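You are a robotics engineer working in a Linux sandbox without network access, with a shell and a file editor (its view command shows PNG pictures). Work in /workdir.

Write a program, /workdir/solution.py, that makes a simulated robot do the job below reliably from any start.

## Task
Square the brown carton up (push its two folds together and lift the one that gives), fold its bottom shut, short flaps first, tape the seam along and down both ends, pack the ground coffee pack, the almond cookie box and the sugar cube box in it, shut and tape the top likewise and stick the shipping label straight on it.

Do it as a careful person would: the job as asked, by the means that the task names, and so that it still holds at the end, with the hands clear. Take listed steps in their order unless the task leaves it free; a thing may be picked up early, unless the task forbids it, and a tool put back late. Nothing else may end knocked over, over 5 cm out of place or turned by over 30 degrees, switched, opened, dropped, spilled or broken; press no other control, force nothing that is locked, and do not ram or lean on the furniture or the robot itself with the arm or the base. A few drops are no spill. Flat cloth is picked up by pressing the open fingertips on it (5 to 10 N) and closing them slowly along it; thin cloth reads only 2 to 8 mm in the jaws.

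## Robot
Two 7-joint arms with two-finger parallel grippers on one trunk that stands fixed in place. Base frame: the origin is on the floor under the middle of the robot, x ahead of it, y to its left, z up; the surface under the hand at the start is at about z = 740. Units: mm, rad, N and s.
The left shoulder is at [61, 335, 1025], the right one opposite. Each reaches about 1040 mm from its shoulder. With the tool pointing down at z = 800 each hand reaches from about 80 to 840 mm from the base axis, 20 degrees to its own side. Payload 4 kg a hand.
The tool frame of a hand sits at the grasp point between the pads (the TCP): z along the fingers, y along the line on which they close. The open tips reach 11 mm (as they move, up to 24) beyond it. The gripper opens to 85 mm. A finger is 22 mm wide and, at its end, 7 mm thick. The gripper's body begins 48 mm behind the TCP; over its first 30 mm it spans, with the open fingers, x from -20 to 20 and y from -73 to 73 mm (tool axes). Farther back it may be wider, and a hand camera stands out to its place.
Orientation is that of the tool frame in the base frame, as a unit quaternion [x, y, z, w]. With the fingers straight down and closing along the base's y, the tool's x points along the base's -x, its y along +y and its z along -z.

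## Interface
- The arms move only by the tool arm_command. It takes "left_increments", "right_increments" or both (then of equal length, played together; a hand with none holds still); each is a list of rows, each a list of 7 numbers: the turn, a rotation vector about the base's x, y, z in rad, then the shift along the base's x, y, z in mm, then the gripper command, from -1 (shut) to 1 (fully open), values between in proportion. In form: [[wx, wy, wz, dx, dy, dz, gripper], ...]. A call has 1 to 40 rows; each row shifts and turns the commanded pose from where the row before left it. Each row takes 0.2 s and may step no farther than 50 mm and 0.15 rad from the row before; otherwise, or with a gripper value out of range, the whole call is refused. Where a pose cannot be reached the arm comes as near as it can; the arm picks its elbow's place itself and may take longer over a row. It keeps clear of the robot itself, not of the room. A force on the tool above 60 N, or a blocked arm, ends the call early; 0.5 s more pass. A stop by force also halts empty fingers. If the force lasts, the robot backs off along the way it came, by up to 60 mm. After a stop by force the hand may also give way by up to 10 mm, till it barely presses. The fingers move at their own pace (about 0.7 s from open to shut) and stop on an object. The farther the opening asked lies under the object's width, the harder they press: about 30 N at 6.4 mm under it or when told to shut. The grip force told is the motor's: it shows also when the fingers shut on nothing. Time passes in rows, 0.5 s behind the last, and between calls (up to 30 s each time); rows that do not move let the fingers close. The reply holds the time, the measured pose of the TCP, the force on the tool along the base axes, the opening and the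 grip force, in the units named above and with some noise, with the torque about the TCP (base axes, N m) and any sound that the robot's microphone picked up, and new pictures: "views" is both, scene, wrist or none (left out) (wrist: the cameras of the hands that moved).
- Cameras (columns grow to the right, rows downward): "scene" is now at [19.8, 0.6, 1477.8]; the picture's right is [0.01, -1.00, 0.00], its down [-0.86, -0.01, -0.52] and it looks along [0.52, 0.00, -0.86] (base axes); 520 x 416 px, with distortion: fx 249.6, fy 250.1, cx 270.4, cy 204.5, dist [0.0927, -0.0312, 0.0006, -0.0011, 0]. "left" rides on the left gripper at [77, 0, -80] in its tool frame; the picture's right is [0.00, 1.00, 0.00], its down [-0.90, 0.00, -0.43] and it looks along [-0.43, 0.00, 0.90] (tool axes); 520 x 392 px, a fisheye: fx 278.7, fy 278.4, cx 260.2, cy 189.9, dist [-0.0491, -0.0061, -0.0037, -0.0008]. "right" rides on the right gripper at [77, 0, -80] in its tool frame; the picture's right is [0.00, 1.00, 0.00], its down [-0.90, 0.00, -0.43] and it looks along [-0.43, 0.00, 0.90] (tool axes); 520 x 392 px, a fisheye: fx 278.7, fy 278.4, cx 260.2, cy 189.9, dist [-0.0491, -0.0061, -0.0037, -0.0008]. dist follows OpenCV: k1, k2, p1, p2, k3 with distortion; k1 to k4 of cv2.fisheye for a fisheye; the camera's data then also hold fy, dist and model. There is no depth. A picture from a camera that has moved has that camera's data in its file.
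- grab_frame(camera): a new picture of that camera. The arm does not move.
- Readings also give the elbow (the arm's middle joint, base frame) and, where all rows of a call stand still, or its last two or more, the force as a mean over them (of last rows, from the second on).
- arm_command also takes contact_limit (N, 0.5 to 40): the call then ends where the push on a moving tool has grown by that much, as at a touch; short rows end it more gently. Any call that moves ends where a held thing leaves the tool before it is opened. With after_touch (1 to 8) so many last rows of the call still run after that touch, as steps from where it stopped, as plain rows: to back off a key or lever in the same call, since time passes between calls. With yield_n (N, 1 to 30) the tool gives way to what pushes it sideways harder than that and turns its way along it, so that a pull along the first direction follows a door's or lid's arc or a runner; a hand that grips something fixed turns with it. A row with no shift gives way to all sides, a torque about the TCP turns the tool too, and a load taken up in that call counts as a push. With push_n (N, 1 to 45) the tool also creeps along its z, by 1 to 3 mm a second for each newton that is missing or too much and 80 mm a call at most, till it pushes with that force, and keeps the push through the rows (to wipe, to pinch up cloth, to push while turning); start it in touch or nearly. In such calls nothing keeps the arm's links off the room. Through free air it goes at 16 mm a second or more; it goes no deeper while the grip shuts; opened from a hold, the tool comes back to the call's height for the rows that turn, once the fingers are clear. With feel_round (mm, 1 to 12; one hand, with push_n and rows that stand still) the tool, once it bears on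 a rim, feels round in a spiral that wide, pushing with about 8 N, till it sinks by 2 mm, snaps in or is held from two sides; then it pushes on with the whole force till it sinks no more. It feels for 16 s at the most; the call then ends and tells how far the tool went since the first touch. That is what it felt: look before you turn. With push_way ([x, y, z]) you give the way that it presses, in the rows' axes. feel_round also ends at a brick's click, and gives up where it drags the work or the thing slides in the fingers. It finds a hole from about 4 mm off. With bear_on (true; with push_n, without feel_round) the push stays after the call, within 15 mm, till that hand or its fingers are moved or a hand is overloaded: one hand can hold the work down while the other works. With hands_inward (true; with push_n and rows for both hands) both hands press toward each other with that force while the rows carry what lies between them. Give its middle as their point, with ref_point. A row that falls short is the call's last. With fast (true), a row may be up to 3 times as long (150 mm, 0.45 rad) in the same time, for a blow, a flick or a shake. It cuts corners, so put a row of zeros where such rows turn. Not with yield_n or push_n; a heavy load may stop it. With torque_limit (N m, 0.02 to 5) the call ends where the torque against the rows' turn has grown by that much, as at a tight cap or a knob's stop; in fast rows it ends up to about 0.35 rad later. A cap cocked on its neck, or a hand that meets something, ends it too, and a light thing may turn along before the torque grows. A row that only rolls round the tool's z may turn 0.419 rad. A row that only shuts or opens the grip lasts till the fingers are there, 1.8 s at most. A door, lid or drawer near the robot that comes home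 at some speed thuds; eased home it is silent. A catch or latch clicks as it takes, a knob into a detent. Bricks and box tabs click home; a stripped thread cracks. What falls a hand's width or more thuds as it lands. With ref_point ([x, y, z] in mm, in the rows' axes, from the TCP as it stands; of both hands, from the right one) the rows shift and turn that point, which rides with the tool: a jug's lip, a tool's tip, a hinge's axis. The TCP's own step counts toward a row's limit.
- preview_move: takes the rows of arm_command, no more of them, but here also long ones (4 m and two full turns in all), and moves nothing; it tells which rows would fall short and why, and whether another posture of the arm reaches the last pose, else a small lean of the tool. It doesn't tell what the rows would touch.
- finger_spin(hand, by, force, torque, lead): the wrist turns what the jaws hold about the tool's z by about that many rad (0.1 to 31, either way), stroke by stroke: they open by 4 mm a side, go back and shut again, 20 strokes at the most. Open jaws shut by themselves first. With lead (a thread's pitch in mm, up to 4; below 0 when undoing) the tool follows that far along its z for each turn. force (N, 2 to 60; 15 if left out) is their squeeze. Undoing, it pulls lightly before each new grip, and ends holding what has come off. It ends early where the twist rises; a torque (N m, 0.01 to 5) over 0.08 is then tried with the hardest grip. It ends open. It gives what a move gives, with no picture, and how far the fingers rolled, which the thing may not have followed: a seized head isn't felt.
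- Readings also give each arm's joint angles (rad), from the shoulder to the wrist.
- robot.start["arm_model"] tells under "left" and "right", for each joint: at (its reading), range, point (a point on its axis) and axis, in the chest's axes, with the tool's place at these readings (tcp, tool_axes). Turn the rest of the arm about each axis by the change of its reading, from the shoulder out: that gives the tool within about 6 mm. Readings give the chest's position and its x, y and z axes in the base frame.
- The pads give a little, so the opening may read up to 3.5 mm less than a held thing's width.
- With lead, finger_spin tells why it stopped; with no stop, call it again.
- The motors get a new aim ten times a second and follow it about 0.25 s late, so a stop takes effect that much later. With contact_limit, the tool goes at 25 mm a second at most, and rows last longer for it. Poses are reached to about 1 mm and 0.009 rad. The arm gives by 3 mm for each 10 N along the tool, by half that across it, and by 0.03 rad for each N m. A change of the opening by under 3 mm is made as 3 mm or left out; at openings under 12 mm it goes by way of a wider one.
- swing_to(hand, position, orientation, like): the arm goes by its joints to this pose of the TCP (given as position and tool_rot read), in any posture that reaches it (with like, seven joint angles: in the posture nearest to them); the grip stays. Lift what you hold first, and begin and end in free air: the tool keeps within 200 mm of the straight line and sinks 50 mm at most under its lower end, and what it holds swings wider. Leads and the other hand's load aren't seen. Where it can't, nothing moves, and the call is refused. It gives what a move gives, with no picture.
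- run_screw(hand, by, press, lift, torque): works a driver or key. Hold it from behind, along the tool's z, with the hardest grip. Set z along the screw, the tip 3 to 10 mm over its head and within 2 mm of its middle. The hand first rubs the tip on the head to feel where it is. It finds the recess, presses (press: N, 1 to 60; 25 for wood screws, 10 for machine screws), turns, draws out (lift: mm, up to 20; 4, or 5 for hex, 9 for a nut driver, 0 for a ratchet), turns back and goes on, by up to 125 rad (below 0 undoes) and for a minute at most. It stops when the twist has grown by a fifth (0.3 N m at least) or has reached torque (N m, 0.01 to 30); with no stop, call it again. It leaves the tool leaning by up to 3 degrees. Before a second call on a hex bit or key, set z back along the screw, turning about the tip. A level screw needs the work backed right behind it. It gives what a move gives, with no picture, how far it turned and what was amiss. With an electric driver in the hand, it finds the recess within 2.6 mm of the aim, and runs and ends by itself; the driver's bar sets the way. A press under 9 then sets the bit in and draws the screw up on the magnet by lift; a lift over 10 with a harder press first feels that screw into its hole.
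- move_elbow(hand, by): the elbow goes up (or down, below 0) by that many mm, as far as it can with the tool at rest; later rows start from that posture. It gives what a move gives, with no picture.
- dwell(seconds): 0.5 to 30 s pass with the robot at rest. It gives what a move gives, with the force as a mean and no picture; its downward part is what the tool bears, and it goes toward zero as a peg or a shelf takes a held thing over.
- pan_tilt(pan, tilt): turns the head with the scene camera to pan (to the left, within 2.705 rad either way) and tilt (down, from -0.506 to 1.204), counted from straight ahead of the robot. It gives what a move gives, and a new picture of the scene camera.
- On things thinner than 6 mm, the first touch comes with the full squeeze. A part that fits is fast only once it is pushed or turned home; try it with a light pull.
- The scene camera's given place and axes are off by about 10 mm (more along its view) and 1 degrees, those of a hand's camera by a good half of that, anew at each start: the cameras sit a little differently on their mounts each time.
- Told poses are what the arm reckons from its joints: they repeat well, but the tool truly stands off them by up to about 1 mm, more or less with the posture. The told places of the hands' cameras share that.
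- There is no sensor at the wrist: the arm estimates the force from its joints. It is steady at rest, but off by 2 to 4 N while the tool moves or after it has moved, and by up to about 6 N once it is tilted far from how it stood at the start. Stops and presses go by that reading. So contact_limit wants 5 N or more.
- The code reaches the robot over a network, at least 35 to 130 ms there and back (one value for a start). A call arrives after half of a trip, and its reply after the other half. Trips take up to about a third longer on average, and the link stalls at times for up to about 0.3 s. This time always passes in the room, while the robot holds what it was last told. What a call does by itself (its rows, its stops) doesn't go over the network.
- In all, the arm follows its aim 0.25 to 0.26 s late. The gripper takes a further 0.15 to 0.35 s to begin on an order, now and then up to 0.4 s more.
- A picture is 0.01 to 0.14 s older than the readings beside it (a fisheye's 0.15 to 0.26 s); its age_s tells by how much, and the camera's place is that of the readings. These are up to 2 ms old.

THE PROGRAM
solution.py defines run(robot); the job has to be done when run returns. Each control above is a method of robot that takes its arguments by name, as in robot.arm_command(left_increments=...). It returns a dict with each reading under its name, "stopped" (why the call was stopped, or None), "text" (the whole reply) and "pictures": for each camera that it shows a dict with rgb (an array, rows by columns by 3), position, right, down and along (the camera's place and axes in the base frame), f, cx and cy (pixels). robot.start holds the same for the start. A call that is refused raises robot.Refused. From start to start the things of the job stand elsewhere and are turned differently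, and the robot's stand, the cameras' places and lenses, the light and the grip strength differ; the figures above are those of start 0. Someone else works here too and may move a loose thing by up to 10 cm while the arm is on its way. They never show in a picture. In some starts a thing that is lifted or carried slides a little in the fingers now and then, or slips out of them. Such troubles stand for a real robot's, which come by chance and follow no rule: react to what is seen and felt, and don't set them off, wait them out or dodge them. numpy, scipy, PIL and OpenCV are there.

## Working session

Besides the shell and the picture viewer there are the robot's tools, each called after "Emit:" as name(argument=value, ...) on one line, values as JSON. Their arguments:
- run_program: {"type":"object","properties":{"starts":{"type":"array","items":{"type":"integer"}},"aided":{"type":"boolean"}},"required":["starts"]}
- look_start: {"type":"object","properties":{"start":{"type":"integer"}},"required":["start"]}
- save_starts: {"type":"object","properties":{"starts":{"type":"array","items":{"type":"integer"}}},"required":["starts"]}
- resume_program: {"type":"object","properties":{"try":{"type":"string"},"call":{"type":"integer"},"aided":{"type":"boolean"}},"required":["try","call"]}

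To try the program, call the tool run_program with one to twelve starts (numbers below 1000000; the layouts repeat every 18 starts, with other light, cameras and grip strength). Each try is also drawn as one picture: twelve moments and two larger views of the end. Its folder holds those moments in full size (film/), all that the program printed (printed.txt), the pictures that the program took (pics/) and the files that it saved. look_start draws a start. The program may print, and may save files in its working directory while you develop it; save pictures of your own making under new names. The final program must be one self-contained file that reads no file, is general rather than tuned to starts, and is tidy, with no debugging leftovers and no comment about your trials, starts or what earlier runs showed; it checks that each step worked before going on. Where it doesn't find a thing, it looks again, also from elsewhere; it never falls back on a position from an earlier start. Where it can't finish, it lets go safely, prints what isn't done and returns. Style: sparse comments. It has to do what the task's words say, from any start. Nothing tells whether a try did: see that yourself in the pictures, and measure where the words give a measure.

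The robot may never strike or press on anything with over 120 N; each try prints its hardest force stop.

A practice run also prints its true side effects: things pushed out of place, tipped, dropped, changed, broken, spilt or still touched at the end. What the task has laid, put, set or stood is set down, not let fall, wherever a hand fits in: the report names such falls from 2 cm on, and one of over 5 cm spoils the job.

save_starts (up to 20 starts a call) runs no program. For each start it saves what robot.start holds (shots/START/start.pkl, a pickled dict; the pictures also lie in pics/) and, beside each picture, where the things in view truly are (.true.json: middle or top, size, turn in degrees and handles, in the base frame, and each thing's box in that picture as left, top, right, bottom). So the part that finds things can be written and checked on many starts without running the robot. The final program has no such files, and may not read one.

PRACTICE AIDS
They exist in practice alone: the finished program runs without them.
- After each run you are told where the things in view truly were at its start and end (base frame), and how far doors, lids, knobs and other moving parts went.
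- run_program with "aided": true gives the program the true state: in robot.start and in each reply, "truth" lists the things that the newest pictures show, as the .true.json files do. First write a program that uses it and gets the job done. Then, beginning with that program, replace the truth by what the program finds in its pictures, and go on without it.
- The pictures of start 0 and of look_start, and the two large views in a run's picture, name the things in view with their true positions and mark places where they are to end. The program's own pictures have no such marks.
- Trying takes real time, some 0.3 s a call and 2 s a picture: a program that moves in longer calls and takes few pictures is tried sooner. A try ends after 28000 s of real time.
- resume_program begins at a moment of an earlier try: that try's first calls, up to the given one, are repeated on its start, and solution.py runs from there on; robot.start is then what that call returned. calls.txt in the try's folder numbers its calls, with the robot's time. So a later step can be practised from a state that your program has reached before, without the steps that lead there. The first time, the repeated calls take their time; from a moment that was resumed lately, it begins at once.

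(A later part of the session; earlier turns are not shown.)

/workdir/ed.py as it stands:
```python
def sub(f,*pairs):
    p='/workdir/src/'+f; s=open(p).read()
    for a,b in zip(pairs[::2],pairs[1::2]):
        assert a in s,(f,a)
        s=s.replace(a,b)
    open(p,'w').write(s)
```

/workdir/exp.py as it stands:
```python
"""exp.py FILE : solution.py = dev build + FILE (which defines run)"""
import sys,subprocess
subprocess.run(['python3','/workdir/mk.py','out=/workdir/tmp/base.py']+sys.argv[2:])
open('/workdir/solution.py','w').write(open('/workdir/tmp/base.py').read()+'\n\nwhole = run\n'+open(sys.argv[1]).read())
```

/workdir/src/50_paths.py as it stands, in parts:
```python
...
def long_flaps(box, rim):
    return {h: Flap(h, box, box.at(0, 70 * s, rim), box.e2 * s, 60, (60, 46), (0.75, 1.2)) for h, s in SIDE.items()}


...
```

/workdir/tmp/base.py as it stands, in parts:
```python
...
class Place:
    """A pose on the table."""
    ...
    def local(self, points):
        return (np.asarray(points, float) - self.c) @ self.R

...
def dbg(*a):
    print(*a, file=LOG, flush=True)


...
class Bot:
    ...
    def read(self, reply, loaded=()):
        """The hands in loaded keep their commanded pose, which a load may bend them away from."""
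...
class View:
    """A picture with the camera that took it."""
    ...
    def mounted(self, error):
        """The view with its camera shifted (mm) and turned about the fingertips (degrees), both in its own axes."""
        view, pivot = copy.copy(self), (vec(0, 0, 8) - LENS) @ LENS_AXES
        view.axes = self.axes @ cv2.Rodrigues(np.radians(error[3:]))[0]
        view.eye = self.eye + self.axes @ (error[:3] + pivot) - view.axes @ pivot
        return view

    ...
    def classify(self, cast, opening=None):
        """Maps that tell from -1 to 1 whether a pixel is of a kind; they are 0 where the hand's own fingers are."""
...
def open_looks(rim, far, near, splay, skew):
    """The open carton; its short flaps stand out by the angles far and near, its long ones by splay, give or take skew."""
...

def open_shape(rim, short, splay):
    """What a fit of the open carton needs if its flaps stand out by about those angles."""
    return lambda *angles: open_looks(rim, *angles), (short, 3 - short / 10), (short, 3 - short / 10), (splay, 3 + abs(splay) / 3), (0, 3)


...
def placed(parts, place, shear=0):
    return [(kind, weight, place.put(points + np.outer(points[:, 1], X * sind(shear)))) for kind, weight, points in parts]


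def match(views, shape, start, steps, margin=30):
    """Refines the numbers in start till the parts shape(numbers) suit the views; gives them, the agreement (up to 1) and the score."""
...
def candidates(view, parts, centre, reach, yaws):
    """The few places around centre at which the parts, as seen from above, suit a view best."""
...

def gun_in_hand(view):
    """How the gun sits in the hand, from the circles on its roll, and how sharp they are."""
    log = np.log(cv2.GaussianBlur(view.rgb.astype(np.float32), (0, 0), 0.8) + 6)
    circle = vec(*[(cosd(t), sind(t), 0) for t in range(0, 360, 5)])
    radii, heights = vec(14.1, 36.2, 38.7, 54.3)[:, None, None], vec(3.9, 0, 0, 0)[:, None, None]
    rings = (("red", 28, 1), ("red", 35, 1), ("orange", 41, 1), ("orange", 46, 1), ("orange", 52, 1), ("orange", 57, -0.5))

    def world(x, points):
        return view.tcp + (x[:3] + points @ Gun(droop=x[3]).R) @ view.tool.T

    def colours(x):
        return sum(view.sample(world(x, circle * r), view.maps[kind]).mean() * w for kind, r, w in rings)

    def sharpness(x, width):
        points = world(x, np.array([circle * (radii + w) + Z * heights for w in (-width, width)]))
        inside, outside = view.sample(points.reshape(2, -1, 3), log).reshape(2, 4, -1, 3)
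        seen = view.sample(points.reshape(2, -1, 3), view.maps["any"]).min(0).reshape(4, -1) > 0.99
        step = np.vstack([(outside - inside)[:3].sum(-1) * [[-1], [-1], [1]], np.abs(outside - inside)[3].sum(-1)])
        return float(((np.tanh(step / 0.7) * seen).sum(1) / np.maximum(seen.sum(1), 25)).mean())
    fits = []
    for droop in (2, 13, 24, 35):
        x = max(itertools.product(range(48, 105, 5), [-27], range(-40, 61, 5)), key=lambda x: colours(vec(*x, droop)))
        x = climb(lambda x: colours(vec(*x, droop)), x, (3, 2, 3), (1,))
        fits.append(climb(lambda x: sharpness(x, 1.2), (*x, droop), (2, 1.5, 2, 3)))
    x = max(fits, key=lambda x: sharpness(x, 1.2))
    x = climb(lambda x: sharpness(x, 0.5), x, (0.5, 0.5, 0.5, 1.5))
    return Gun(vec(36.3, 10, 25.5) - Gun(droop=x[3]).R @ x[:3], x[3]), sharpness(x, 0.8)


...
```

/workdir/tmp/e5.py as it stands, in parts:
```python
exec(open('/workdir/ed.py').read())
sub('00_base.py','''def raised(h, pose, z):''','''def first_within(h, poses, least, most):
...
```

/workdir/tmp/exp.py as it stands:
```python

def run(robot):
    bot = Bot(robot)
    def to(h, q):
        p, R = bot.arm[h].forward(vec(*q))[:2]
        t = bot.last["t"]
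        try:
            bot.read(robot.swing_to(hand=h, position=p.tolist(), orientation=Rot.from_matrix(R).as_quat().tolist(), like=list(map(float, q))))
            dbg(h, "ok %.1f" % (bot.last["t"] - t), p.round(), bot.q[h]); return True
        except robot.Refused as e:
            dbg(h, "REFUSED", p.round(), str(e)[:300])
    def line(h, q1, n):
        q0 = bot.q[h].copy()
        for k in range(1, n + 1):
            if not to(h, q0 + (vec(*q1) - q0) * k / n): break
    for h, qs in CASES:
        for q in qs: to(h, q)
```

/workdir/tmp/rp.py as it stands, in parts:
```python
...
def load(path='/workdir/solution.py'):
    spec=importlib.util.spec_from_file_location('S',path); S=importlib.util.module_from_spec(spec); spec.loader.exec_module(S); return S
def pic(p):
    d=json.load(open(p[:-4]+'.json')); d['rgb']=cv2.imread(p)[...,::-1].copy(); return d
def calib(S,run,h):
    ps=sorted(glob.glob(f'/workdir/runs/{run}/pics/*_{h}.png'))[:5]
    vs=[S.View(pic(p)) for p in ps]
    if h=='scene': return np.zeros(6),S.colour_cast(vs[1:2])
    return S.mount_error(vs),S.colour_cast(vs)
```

Emit:
resume_program(try="062_start319", call=79, aided=true)

```text
start 319: the program ran to its end; ended at 198 s after 10 calls; force stops 0; side effects: none; picture: runs/066_start319/film.png
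truly, at the start (base frame, mm): brown carton middle [560.0, -85.0, 742.0], turned -119.0 degrees; ground coffee pack middle [378.0, 87.0, 760.0], turned 165.0 degrees; brown carton inside top [521.0, -63.0, 813.0], turned -119.0 degrees; almond cookie box middle [497.0, 228.0, 759.0], turned -81.0 degrees; sugar cube box middle [352.0, 195.0, 755.0], turned 153.0 degrees; shipping label middle [628.0, 152.0, 815.0], turned -128.0 degrees; brown carton back wall middle [492.0, -207.0, 751.0], turned to 178.0 degrees (shut 90.0, open 0.0); brown carton back top flap middle [567.0, -249.0, 751.0], turned to 0.0 degrees (shut 90.0, open 0.0); brown carton back bottom flap middle [417.0, -165.0, 751.0], turned to 0.0 degrees (shut 90.0, open 0.0); brown carton left wall middle [575.0, -59.0, 748.0], turned to 2.0 degrees (shut 90.0, open 0.0); brown carton front top flap middle [635.0, -127.0, 742.0], turned to 0.0 degrees (shut 90.0, open 0.0); brown carton front bottom flap middle [485.0, -43.0, 742.0], turned to 0.0 degrees (shut 90.0, open 0.0); brown carton left top flap middle [647.0, -99.0, 748.0], turned to 0.0 degrees (shut 90.0, open 0.0); brown carton left bottom flap middle [503.0, -18.0, 748.0], turned to 0.0 degrees (shut 90.0, open 0.0); red tape gun middle [498.0, -451.0, 769.0], turned 13.0 degrees; label feeder middle [652.0, 134.0, 777.0], turned -128.0 degrees
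truly, at the end (base frame, mm): brown carton middle [461.0, -68.0, 861.0], turned -165.0 degrees; ground coffee pack middle [378.0, 87.0, 760.0], turned 165.0 degrees; almond cookie box middle [497.0, 228.0, 759.0], turned -81.0 degrees; sugar cube box middle [352.0, 195.0, 755.0], turned 153.0 degrees; shipping label middle [628.0, 152.0, 815.0], turned -128.0 degrees; brown carton back bottom flap middle [494.0, -220.0, 945.0], turned to -20.2 degrees (shut 90.0, open 0.0); brown carton front bottom flap middle [468.0, -93.0, 937.0], turned to 46.0 degrees (shut 90.0, open 0.0); brown carton right bottom flap middle [412.0, -156.0, 912.0], turned to 83.8 degrees (shut 90.0, open 0.0); brown carton left bottom flap middle [540.0, -120.0, 909.0], turned to 88.5 degrees (shut 90.0, open 0.0); brown carton back wall middle [491.0, -208.0, 861.0], turned to 92.7 degrees (shut 90.0, open 0.0); brown carton right wall middle [378.0, -164.0, 861.0], turned to 87.3 degrees (shut 90.0, open 0.0); brown carton left wall middle [575.0, -113.0, 861.0], turned to 87.3 degrees (shut 90.0, open 0.0); brown carton back top flap middle [492.0, -212.0, 775.0], turned to -5.7 degrees (shut 90.0, open 0.0); brown carton front top flap middle [462.0, -71.0, 775.0], turned to 5.0 degrees (shut 90.0, open 0.0); brown carton right top flap middle [378.0, -163.0, 779.0], turned to 0.5 degrees (shut 90.0, open 0.0); brown carton left top flap middle [575.0, -113.0, 779.0], turned to 0.0 degrees (shut 90.0, open 0.0)
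truly, parts that move: brown carton back wall turns from 90 (shut) to 0 (open) degrees: 178 at the start, 92.7 to 178 on the way, 92.7 at the end; brown carton back top flap turns from 90 (shut) to 0 (open) degrees: 0 at the start, -6.6 to 17.5 on the way, -5.7 at the end; brown carton back bottom flap turns from 90 (shut) to 0 (open) degrees: 0 at the start, -57.7 to 0 on the way, -20.2 at the end; brown carton left wall turns from 90 (shut) to 0 (open) degrees: 2 at the start, 2 to 87.3 on the way, 87.3 at the end; brown carton front top flap turns from 90 (shut) to 0 (open) degrees: 0 at the start, -0.5 to 8.6 on the way, 5 at the end; brown carton front bottom flap turns from 90 (shut) to 0 (open) degrees: 0 at the start, -8.5 to 90.3 on the way, 46 at the end; brown carton left top flap turns from 90 (shut) to 0 (open) degrees: 0 at the start, 0 to 0 on the way, 0 at the end; brown carton left bottom flap turns from 90 (shut) to 0 (open) degrees: 0 at the start, 0 to 110.6 on the way, 88.5 at the end
0 [475.0, -126.0, 861.0] 90 fb -8.5 bb -24.7 ft None bt -0.3 [array([-2.,  3., -2.]), array([ 1., -0.,  4.])]
long 1 [482.0, -152.0, 861.0] 91 fb 75.5 bb -24.6 ft -0.5 bt 17.5 [array([-2.,  3., 10.]), array([0., 1., 4.])]
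long 2 [460.0, -61.0, 861.0] 90 fb 62.7 bb -18.0 ft 7.6 bt -6.6 [array([-3.,  4., -1.]), array([ 5., -4.,  2.])]
off [461.0, -68.0, 861.0] 90 fb 46.0 bb -20.2 ft 5.0 bt -5.7 [array([-2.,  2., -3.]), array([ 5., -1., -0.])]
```

```bash
cd /workdir && sed -i 's/^REACH, STEP = .*/REACH, STEP = (63, 43), 16/' tmp/e2.py && python3 exp.py tmp/e2.py
```

```text
2204 lines
```

Emit:
resume_program(try="062_start319", call=79, aided=true)

```text
start 319: the program ran to its end; ended at 198 s after 9 calls; force stops 0; side effects: none; picture: runs/067_start319/film.png
truly, at the start (base frame, mm): brown carton middle [560.0, -85.0, 742.0], turned -119.0 degrees; ground coffee pack middle [378.0, 87.0, 760.0], turned 165.0 degrees; brown carton inside top [521.0, -63.0, 813.0], turned -119.0 degrees; almond cookie box middle [497.0, 228.0, 759.0], turned -81.0 degrees; sugar cube box middle [352.0, 195.0, 755.0], turned 153.0 degrees; shipping label middle [628.0, 152.0, 815.0], turned -128.0 degrees; brown carton back wall middle [492.0, -207.0, 751.0], turned to 178.0 degrees (shut 90.0, open 0.0); brown carton back top flap middle [567.0, -249.0, 751.0], turned to 0.0 degrees (shut 90.0, open 0.0); brown carton back bottom flap middle [417.0, -165.0, 751.0], turned to 0.0 degrees (shut 90.0, open 0.0); brown carton left wall middle [575.0, -59.0, 748.0], turned to 2.0 degrees (shut 90.0, open 0.0); brown carton front top flap middle [635.0, -127.0, 742.0], turned to 0.0 degrees (shut 90.0, open 0.0); brown carton front bottom flap middle [485.0, -43.0, 742.0], turned to 0.0 degrees (shut 90.0, open 0.0); brown carton left top flap middle [647.0, -99.0, 748.0], turned to 0.0 degrees (shut 90.0, open 0.0); brown carton left bottom flap middle [503.0, -18.0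, 748.0], turned to 0.0 degrees (shut 90.0, open 0.0); red tape gun middle [498.0, -451.0, 769.0], turned 13.0 degrees; label feeder middle [652.0, 134.0, 777.0], turned -128.0 degrees
truly, at the end (base frame, mm): brown carton middle [476.0, -130.0, 861.0], turned -165.0 degrees; ground coffee pack middle [378.0, 87.0, 760.0], turned 165.0 degrees; brown carton inside top [494.0, -199.0, 906.0], turned -165.0 degrees; almond cookie box middle [497.0, 228.0, 759.0], turned -81.0 degrees; sugar cube box middle [352.0, 195.0, 755.0], turned 153.0 degrees; shipping label middle [628.0, 152.0, 815.0], turned -128.0 degrees; brown carton back bottom flap middle [500.0, -245.0, 937.0], turned to 45.3 degrees (shut 90.0, open 0.0); brown carton front bottom flap middle [483.0, -157.0, 934.0], turned to 51.7 degrees (shut 90.0, open 0.0); brown carton left bottom flap middle [555.0, -181.0, 909.0], turned to 88.6 degrees (shut 90.0, open 0.0); brown carton right bottom flap middle [428.0, -218.0, 909.0], turned to 88.4 degrees (shut 90.0, open 0.0); brown carton back wall middle [507.0, -270.0, 861.0], turned to 92.6 degrees (shut 90.0, open 0.0); brown carton right wall middle [393.0, -226.0, 861.0], turned to 87.4 degrees (shut 90.0, open 0.0); brown carton front top flap middle [476.0, -130.0, 775.0], turned to 0.5 degrees (shut 90.0, open 0.0); brown carton back top flap middle [507.0, -270.0, 775.0], turned to 0.2 degrees (shut 90.0, open 0.0); brown carton left top flap middle [590.0, -174.0, 779.0], turned to 0.0 degrees (shut 90.0, open 0.0); brown carton right top flap middle [393.0, -226.0, 779.0], turned to 0.5 degrees (shut 90.0, open 0.0)
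truly, parts that move: brown carton back wall turns from 90 (shut) to 0 (open) degrees: 178 at the start, 92.6 to 178 on the way, 92.6 at the end; brown carton back top flap turns from 90 (shut) to 0 (open) degrees: 0 at the start, -0.3 to 4.2 on the way, 0.2 at the end; brown carton back bottom flap turns from 90 (shut) to 0 (open) degrees: 0 at the start, -24.7 to 87.9 on the way, 45.3 at the end; brown carton left wall turns from 90 (shut) to 0 (open) degrees: 2 at the start, 2 to 87.4 on the way, 87.4 at the end; brown carton front top flap turns from 90 (shut) to 0 (open) degrees: 0 at the start, -1.3 to 0.5 on the way, 0.5 at the end; brown carton front bottom flap turns from 90 (shut) to 0 (open) degrees: 0 at the start, -8.5 to 90.9 on the way, 51.7 at the end; brown carton left top flap turns from 90 (shut) to 0 (open) degrees: 0 at the start, 0 to 0 on the way, 0 at the end; brown carton left bottom flap turns from 90 (shut) to 0 (open) degrees: 0 at the start, 0 to 110.7 on the way, 88.6 at the end
0 [475.0, -126.0, 861.0] 90 fb -8.5 bb -24.7 ft None bt -0.3 [array([-2.,  3., -2.]), array([ 1., -0.,  4.])]
long 1 [476.0, -132.0, 861.0] 90 fb 90.9 bb -24.7 ft -1.3 bt 4.2 [array([-2.,  4.,  5.]), array([ 1., -0.,  4.])]
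long 2 [476.0, -130.0, 861.0] 90 fb 90.0 bb 87.9 ft -0.1 bt 0.7 [array([-4.,  7.,  6.]), array([ 6., -6.,  8.])]
off [476.0, -130.0, 861.0] 90 fb 51.7 bb 45.3 ft 0.5 bt 0.2 [array([-2.,  3., -3.]), array([ 5., -2.,  1.])]
```

```bash
cd /workdir && sed -i 's/60, (60, 46), (0.75, 1.2))/60, (62, 44), (0.75, 1.2))/' src/50_paths.py && cat tmp/rp.py && python3 - <<'E'
import glob,re,numpy as np
q={}
for f in sorted(glob.glob('/workdir/runs/04[5-9]_*/log.txt')+glob.glob('/workdir/runs/05[0-3]_*/log.txt')+glob.glob('/workdir/runs/06[01]_*/log.txt')):
    L=open(f).read().split('\n'); last=None
    for l in L:
        if l.startswith('== '): st=l.split()[1]
        if l.startswith('#'): last=l.split()[1].split(':')[0]
        m=re.match(r'\s+carton q (\S+) moved (\S+) (\S+) (\S+) \[(.*)\]',l)
        if m and last in('hold_seam','fold_short','see_open'): q.setdefault((st,last,len(m[5].split())),[]).append([float(m[1])]+[float(x) for x in m[5].split()])
for k,v in sorted(q.items()):
    v=np.array(v); print(k,len(v),np.round(np.percentile(v[:,0],(0,5,50)),2), v[:,1:].min(0), v[:,1:].max(0))
E
```

```text
import sys,json,glob,cv2,numpy as np,importlib.util
def load(path='/workdir/solution.py'):
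    spec=importlib.util.spec_from_file_location('S',path); S=importlib.util.module_from_spec(spec); spec.loader.exec_module(S); return S
def pic(p):
    d=json.load(open(p[:-4]+'.json')); d['rgb']=cv2.imread(p)[...,::-1].copy(); return d
def calib(S,run,h):
    ps=sorted(glob.glob(f'/workdir/runs/{run}/pics/*_{h}.png'))[:5]
    vs=[S.View(pic(p)) for p in ps]
    if h=='scene': return np.zeros(6),S.colour_cast(vs[1:2])
    return S.mount_error(vs),S.colour_cast(vs)
('2', 'see_open', 5) 56 [0.59 0.61 0.66] [-18.  -4.  -2.  -2.  -4.] [ 5. 10. 29. 38.  3.]
('3', 'fold_short', 5) 54 [0.74 0.77 0.83] [ -17. -107.  -66.   15.   -6.] [  3. -52. -42.  46.   9.]
('3', 'hold_seam', 1) 53 [0.72 0.77 0.82] [-1.] [8.]
('3', 'hold_seam', 5) 53 [0.87 0.89 0.93] [  2. -94. -92. -84.  -5.] [  4. -72. -80. -47.   1.]
('3', 'see_open', 5) 54 [0.63 0.64 0.67] [-14.  -2.  -2.  17.  -5.] [ 3. 18. 30. 59.  4.]
('4', 'hold_seam', 1) 3 [0.79 0.79 0.79] [6.] [8.]
('4', 'hold_seam', 5) 3 [0.94 0.94 0.94] [  3. -90. -96. -59.  -1.] [  4. -89. -89. -55.   1.]
('5', 'see_open', 5) 51 [0.92 0.93 0.94] [-3. -5. -3. -4.  0.] [ 1.  1.  2. -1.  4.]
('6', 'see_open', 5) 45 [0.92 0.93 0.94] [-3. -3. -4. 35.  1.] [ 1.  1.  0. 40.  6.]
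('7', 'see_open', 5) 44 [0.65 0.66 0.68] [-3. -4. -4. 34.  0.] [ 2.  1.  0. 40.  6.]
('8', 'fold_short', 5) 44 [0.65 0.66 0.7 ] [ -4. -61. -60.  37.  -1.] [ -0. -51. -48.  47.   4.]
('8', 'hold_seam', 1) 44 [0.76 0.77 0.81] [-3.] [-0.]
('8', 'hold_seam', 5) 44 [0.73 0.74 0.76] [ -3. -88. -88. -86.  -4.] [ -0. -70. -72. -48.   5.]
('9', 'hold_seam', 1) 1 [0.74 0.74 0.74] [0.] [0.]
('9', 'hold_seam', 5) 1 [0.9 0.9 0.9] [ -0. -86. -83. -80.   3.] [ -0. -86. -83. -80.   3.]
```

```bash
cd /workdir && python3 - <<'E'
exec(open('/workdir/ed.py').read())
sub('42_looks.py','''def open_shape(rim, short, splay):
    """What a fit of the open carton needs if its flaps stand out by about those angles."""
    return lambda *angles: open_looks(rim, *angles), (short, 3 - short / 10), (short, 3 - short / 10), (splay, 3 + abs(splay) / 3), (0, 3)
''','''def open_shape(rim, short, splay, skew=0):
    """What a fit of the open carton needs if its flaps stand out by about those angles."""
    return lambda *angles: open_looks(rim, *angles), (short, 3 - short / 10), (short, 3 - short / 10), (splay, 3 + abs(splay) / 3), (skew, 3)
''','''def gun_in_hand(view):''','''def fit_carton(view, guess, looks, *free):
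    """The carton's best fit (agreement, place); looks makes its parts from the free numbers, each given as (usual value, spread)."""
    values, spreads = np.reshape(free, (-1, 2)).T

    def fit(g):
        x, agreement, _ = match([view], lambda x: placed(looks(*x[4:]), Place(*x[:3]), x[3]), (*g.c[:2], g.yaw, 0, *values), (8, 8, 4, 2, *spreads), 50)
        dbg("      fit %.2f" % agreement, np.round(x))
        return agreement, Place(*x[:3])
    agreement, place = fit(guess)
    if agreement > 0.7:
        return agreement, place
    others = map(fit, candidates(view, looks(*values), guess.c, 120, guess.yaw + np.arange(-30, 31, 10)))
    return max([(agreement, place), *((a - 0.05, p) for a, p in others)], key=lambda f: f[0])


def gun_in_hand(view):''')
E
python3 mk.py out=tmp/base.py; head -3 runs/053_start270/seen.jsonl | cut -c1-200; cat > tmp/h1.py <<'E'
import sys; sys.path.insert(0,'/workdir/tmp')
from rp import *
import os,time; os.chdir('/workdir/tmp')
S=load('/workdir/tmp/base.py')
def ev(run,p,guess,rim,splay):
    e,c=calib(S,run,'right'); v=S.View(pic(p)).mounted(e).classify(c,85)
    out=[];t=time.time()
    for l,r in ((-53,-53),(splay,-53),(-53,splay),(splay,splay)):
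        a,pl=S.fit_carton(v,guess,*S.open_shape(rim,-85,(l+r)/2,(l-r)/2)); out.append('%.2f(%.0f,%.0f,%.0f)'%(a,*guess.local(pl.c)[:2],pl.yaw-guess.yaw))
    print(run,rim,*out,'%.0fs'%(time.time()-t),flush=True)
ev('062_start319','/workdir/runs/062_start319/pics/108_right.png',S.Place(494,-196,15),172,15)
for run in ['053_start270','053_start271','053_start272','053_start273','053_start274','053_start276']:
    rows=[json.loads(l) for l in open(f'/workdir/runs/{run}/seen.jsonl')]
    for cam in ('right',):
        rs=[r for r in rows if r['cam']==cam]; ps=sorted(glob.glob(f'/workdir/runs/{run}/pics/*_{cam}.png'))[1:]
        assert len(rs)==len(ps),(len(rs),len(ps))
        k=0
        for r,p in zip(rs,ps):
            if 'hold_seam' in r['tag']:
                ev(run,p,S.Place(*r['box']),(172,106)[k>0],(15,35)[k>0]); k+=1
E
python3 tmp/h1.py
```

```text
2219 lines
{"call": 2, "tag": "survey<survey", "cam": "left", "truth": {"brown carton": {"name": "brown carton", "centre": [360.0, -152.0, 742.0], "size": [200.0, 101.0, 4.0], "yaw": -106.0, "tilt": 0, "foot_top
{"call": 3, "tag": "survey<survey", "cam": "right", "truth": {"brown carton": {"name": "brown carton", "centre": [360.0, -152.0, 742.0], "size": [200.0, 101.0, 4.0], "yaw": -106.0, "tilt": 0, "foot_to
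{"call": 4, "tag": "survey<survey", "cam": "scene", "truth": {"brown carton": {"name": "brown carton", "centre": [360.0, -152.0, 742.0], "size": [200.0, 101.0, 4.0], "yaw": -106.0, "tilt": 0, "foot_to
062_start319 172 0.86(-6,-68,0) 0.83(-0,-69,1) 0.82(-4,-67,-1) 0.83(-1,-68,-1) 1s
053_start270 172 0.78(7,3,-4) 0.75(6,4,-2) 0.74(7,-1,1) 0.72(7,-2,-1) 1s
053_start270 106 0.63(5,-0,3) 0.60(7,1,2) 0.61(5,-0,3) 0.63(6,-1,2) 3s
053_start271 172 0.78(12,13,-1) 0.75(11,12,-1) 0.75(12,11,0) 0.72(12,11,1) 1s
053_start271 106 0.65(11,14,4) 0.62(10,14,6) 0.63(10,12,4) 0.65(10,14,4) 4s
053_start272 172 0.87(2,-10,2) 0.84(2,-10,1) 0.85(1,-10,1) 0.81(2,-10,2) 1s
053_start272 106 0.71(1,-4,2) 0.68(2,-4,3) 0.69(1,-4,5) 0.68(2,-3,3) 3s
053_start273 172 0.55(1,-8,2) 0.53(2,-3,2) 0.51(3,-5,0) 0.49(2,-3,0) 3s
053_start273 106 0.41(-2,-1,3) 0.37(3,-8,3) 0.38(1,-5,2) 0.35(-3,-0,2) 4s
053_start274 172 0.93(1,7,-0) 0.93(0,8,-1) 0.94(0,8,-0) 0.90(0,7,-0) 1s
053_start274 106 0.76(-1,-2,-0) 0.75(-2,-1,1) 0.76(-5,-1,1) 0.75(-0,-2,1) 1s
053_start276 172 0.78(0,1,-1) 0.74(0,-0,1) 0.74(1,-0,-1) 0.72(1,-1,2) 1s
053_start276 106 0.60(-2,-1,2) 0.57(0,1,3) 0.57(-1,-0,4) 0.56(-1,-6,0) 3s
```

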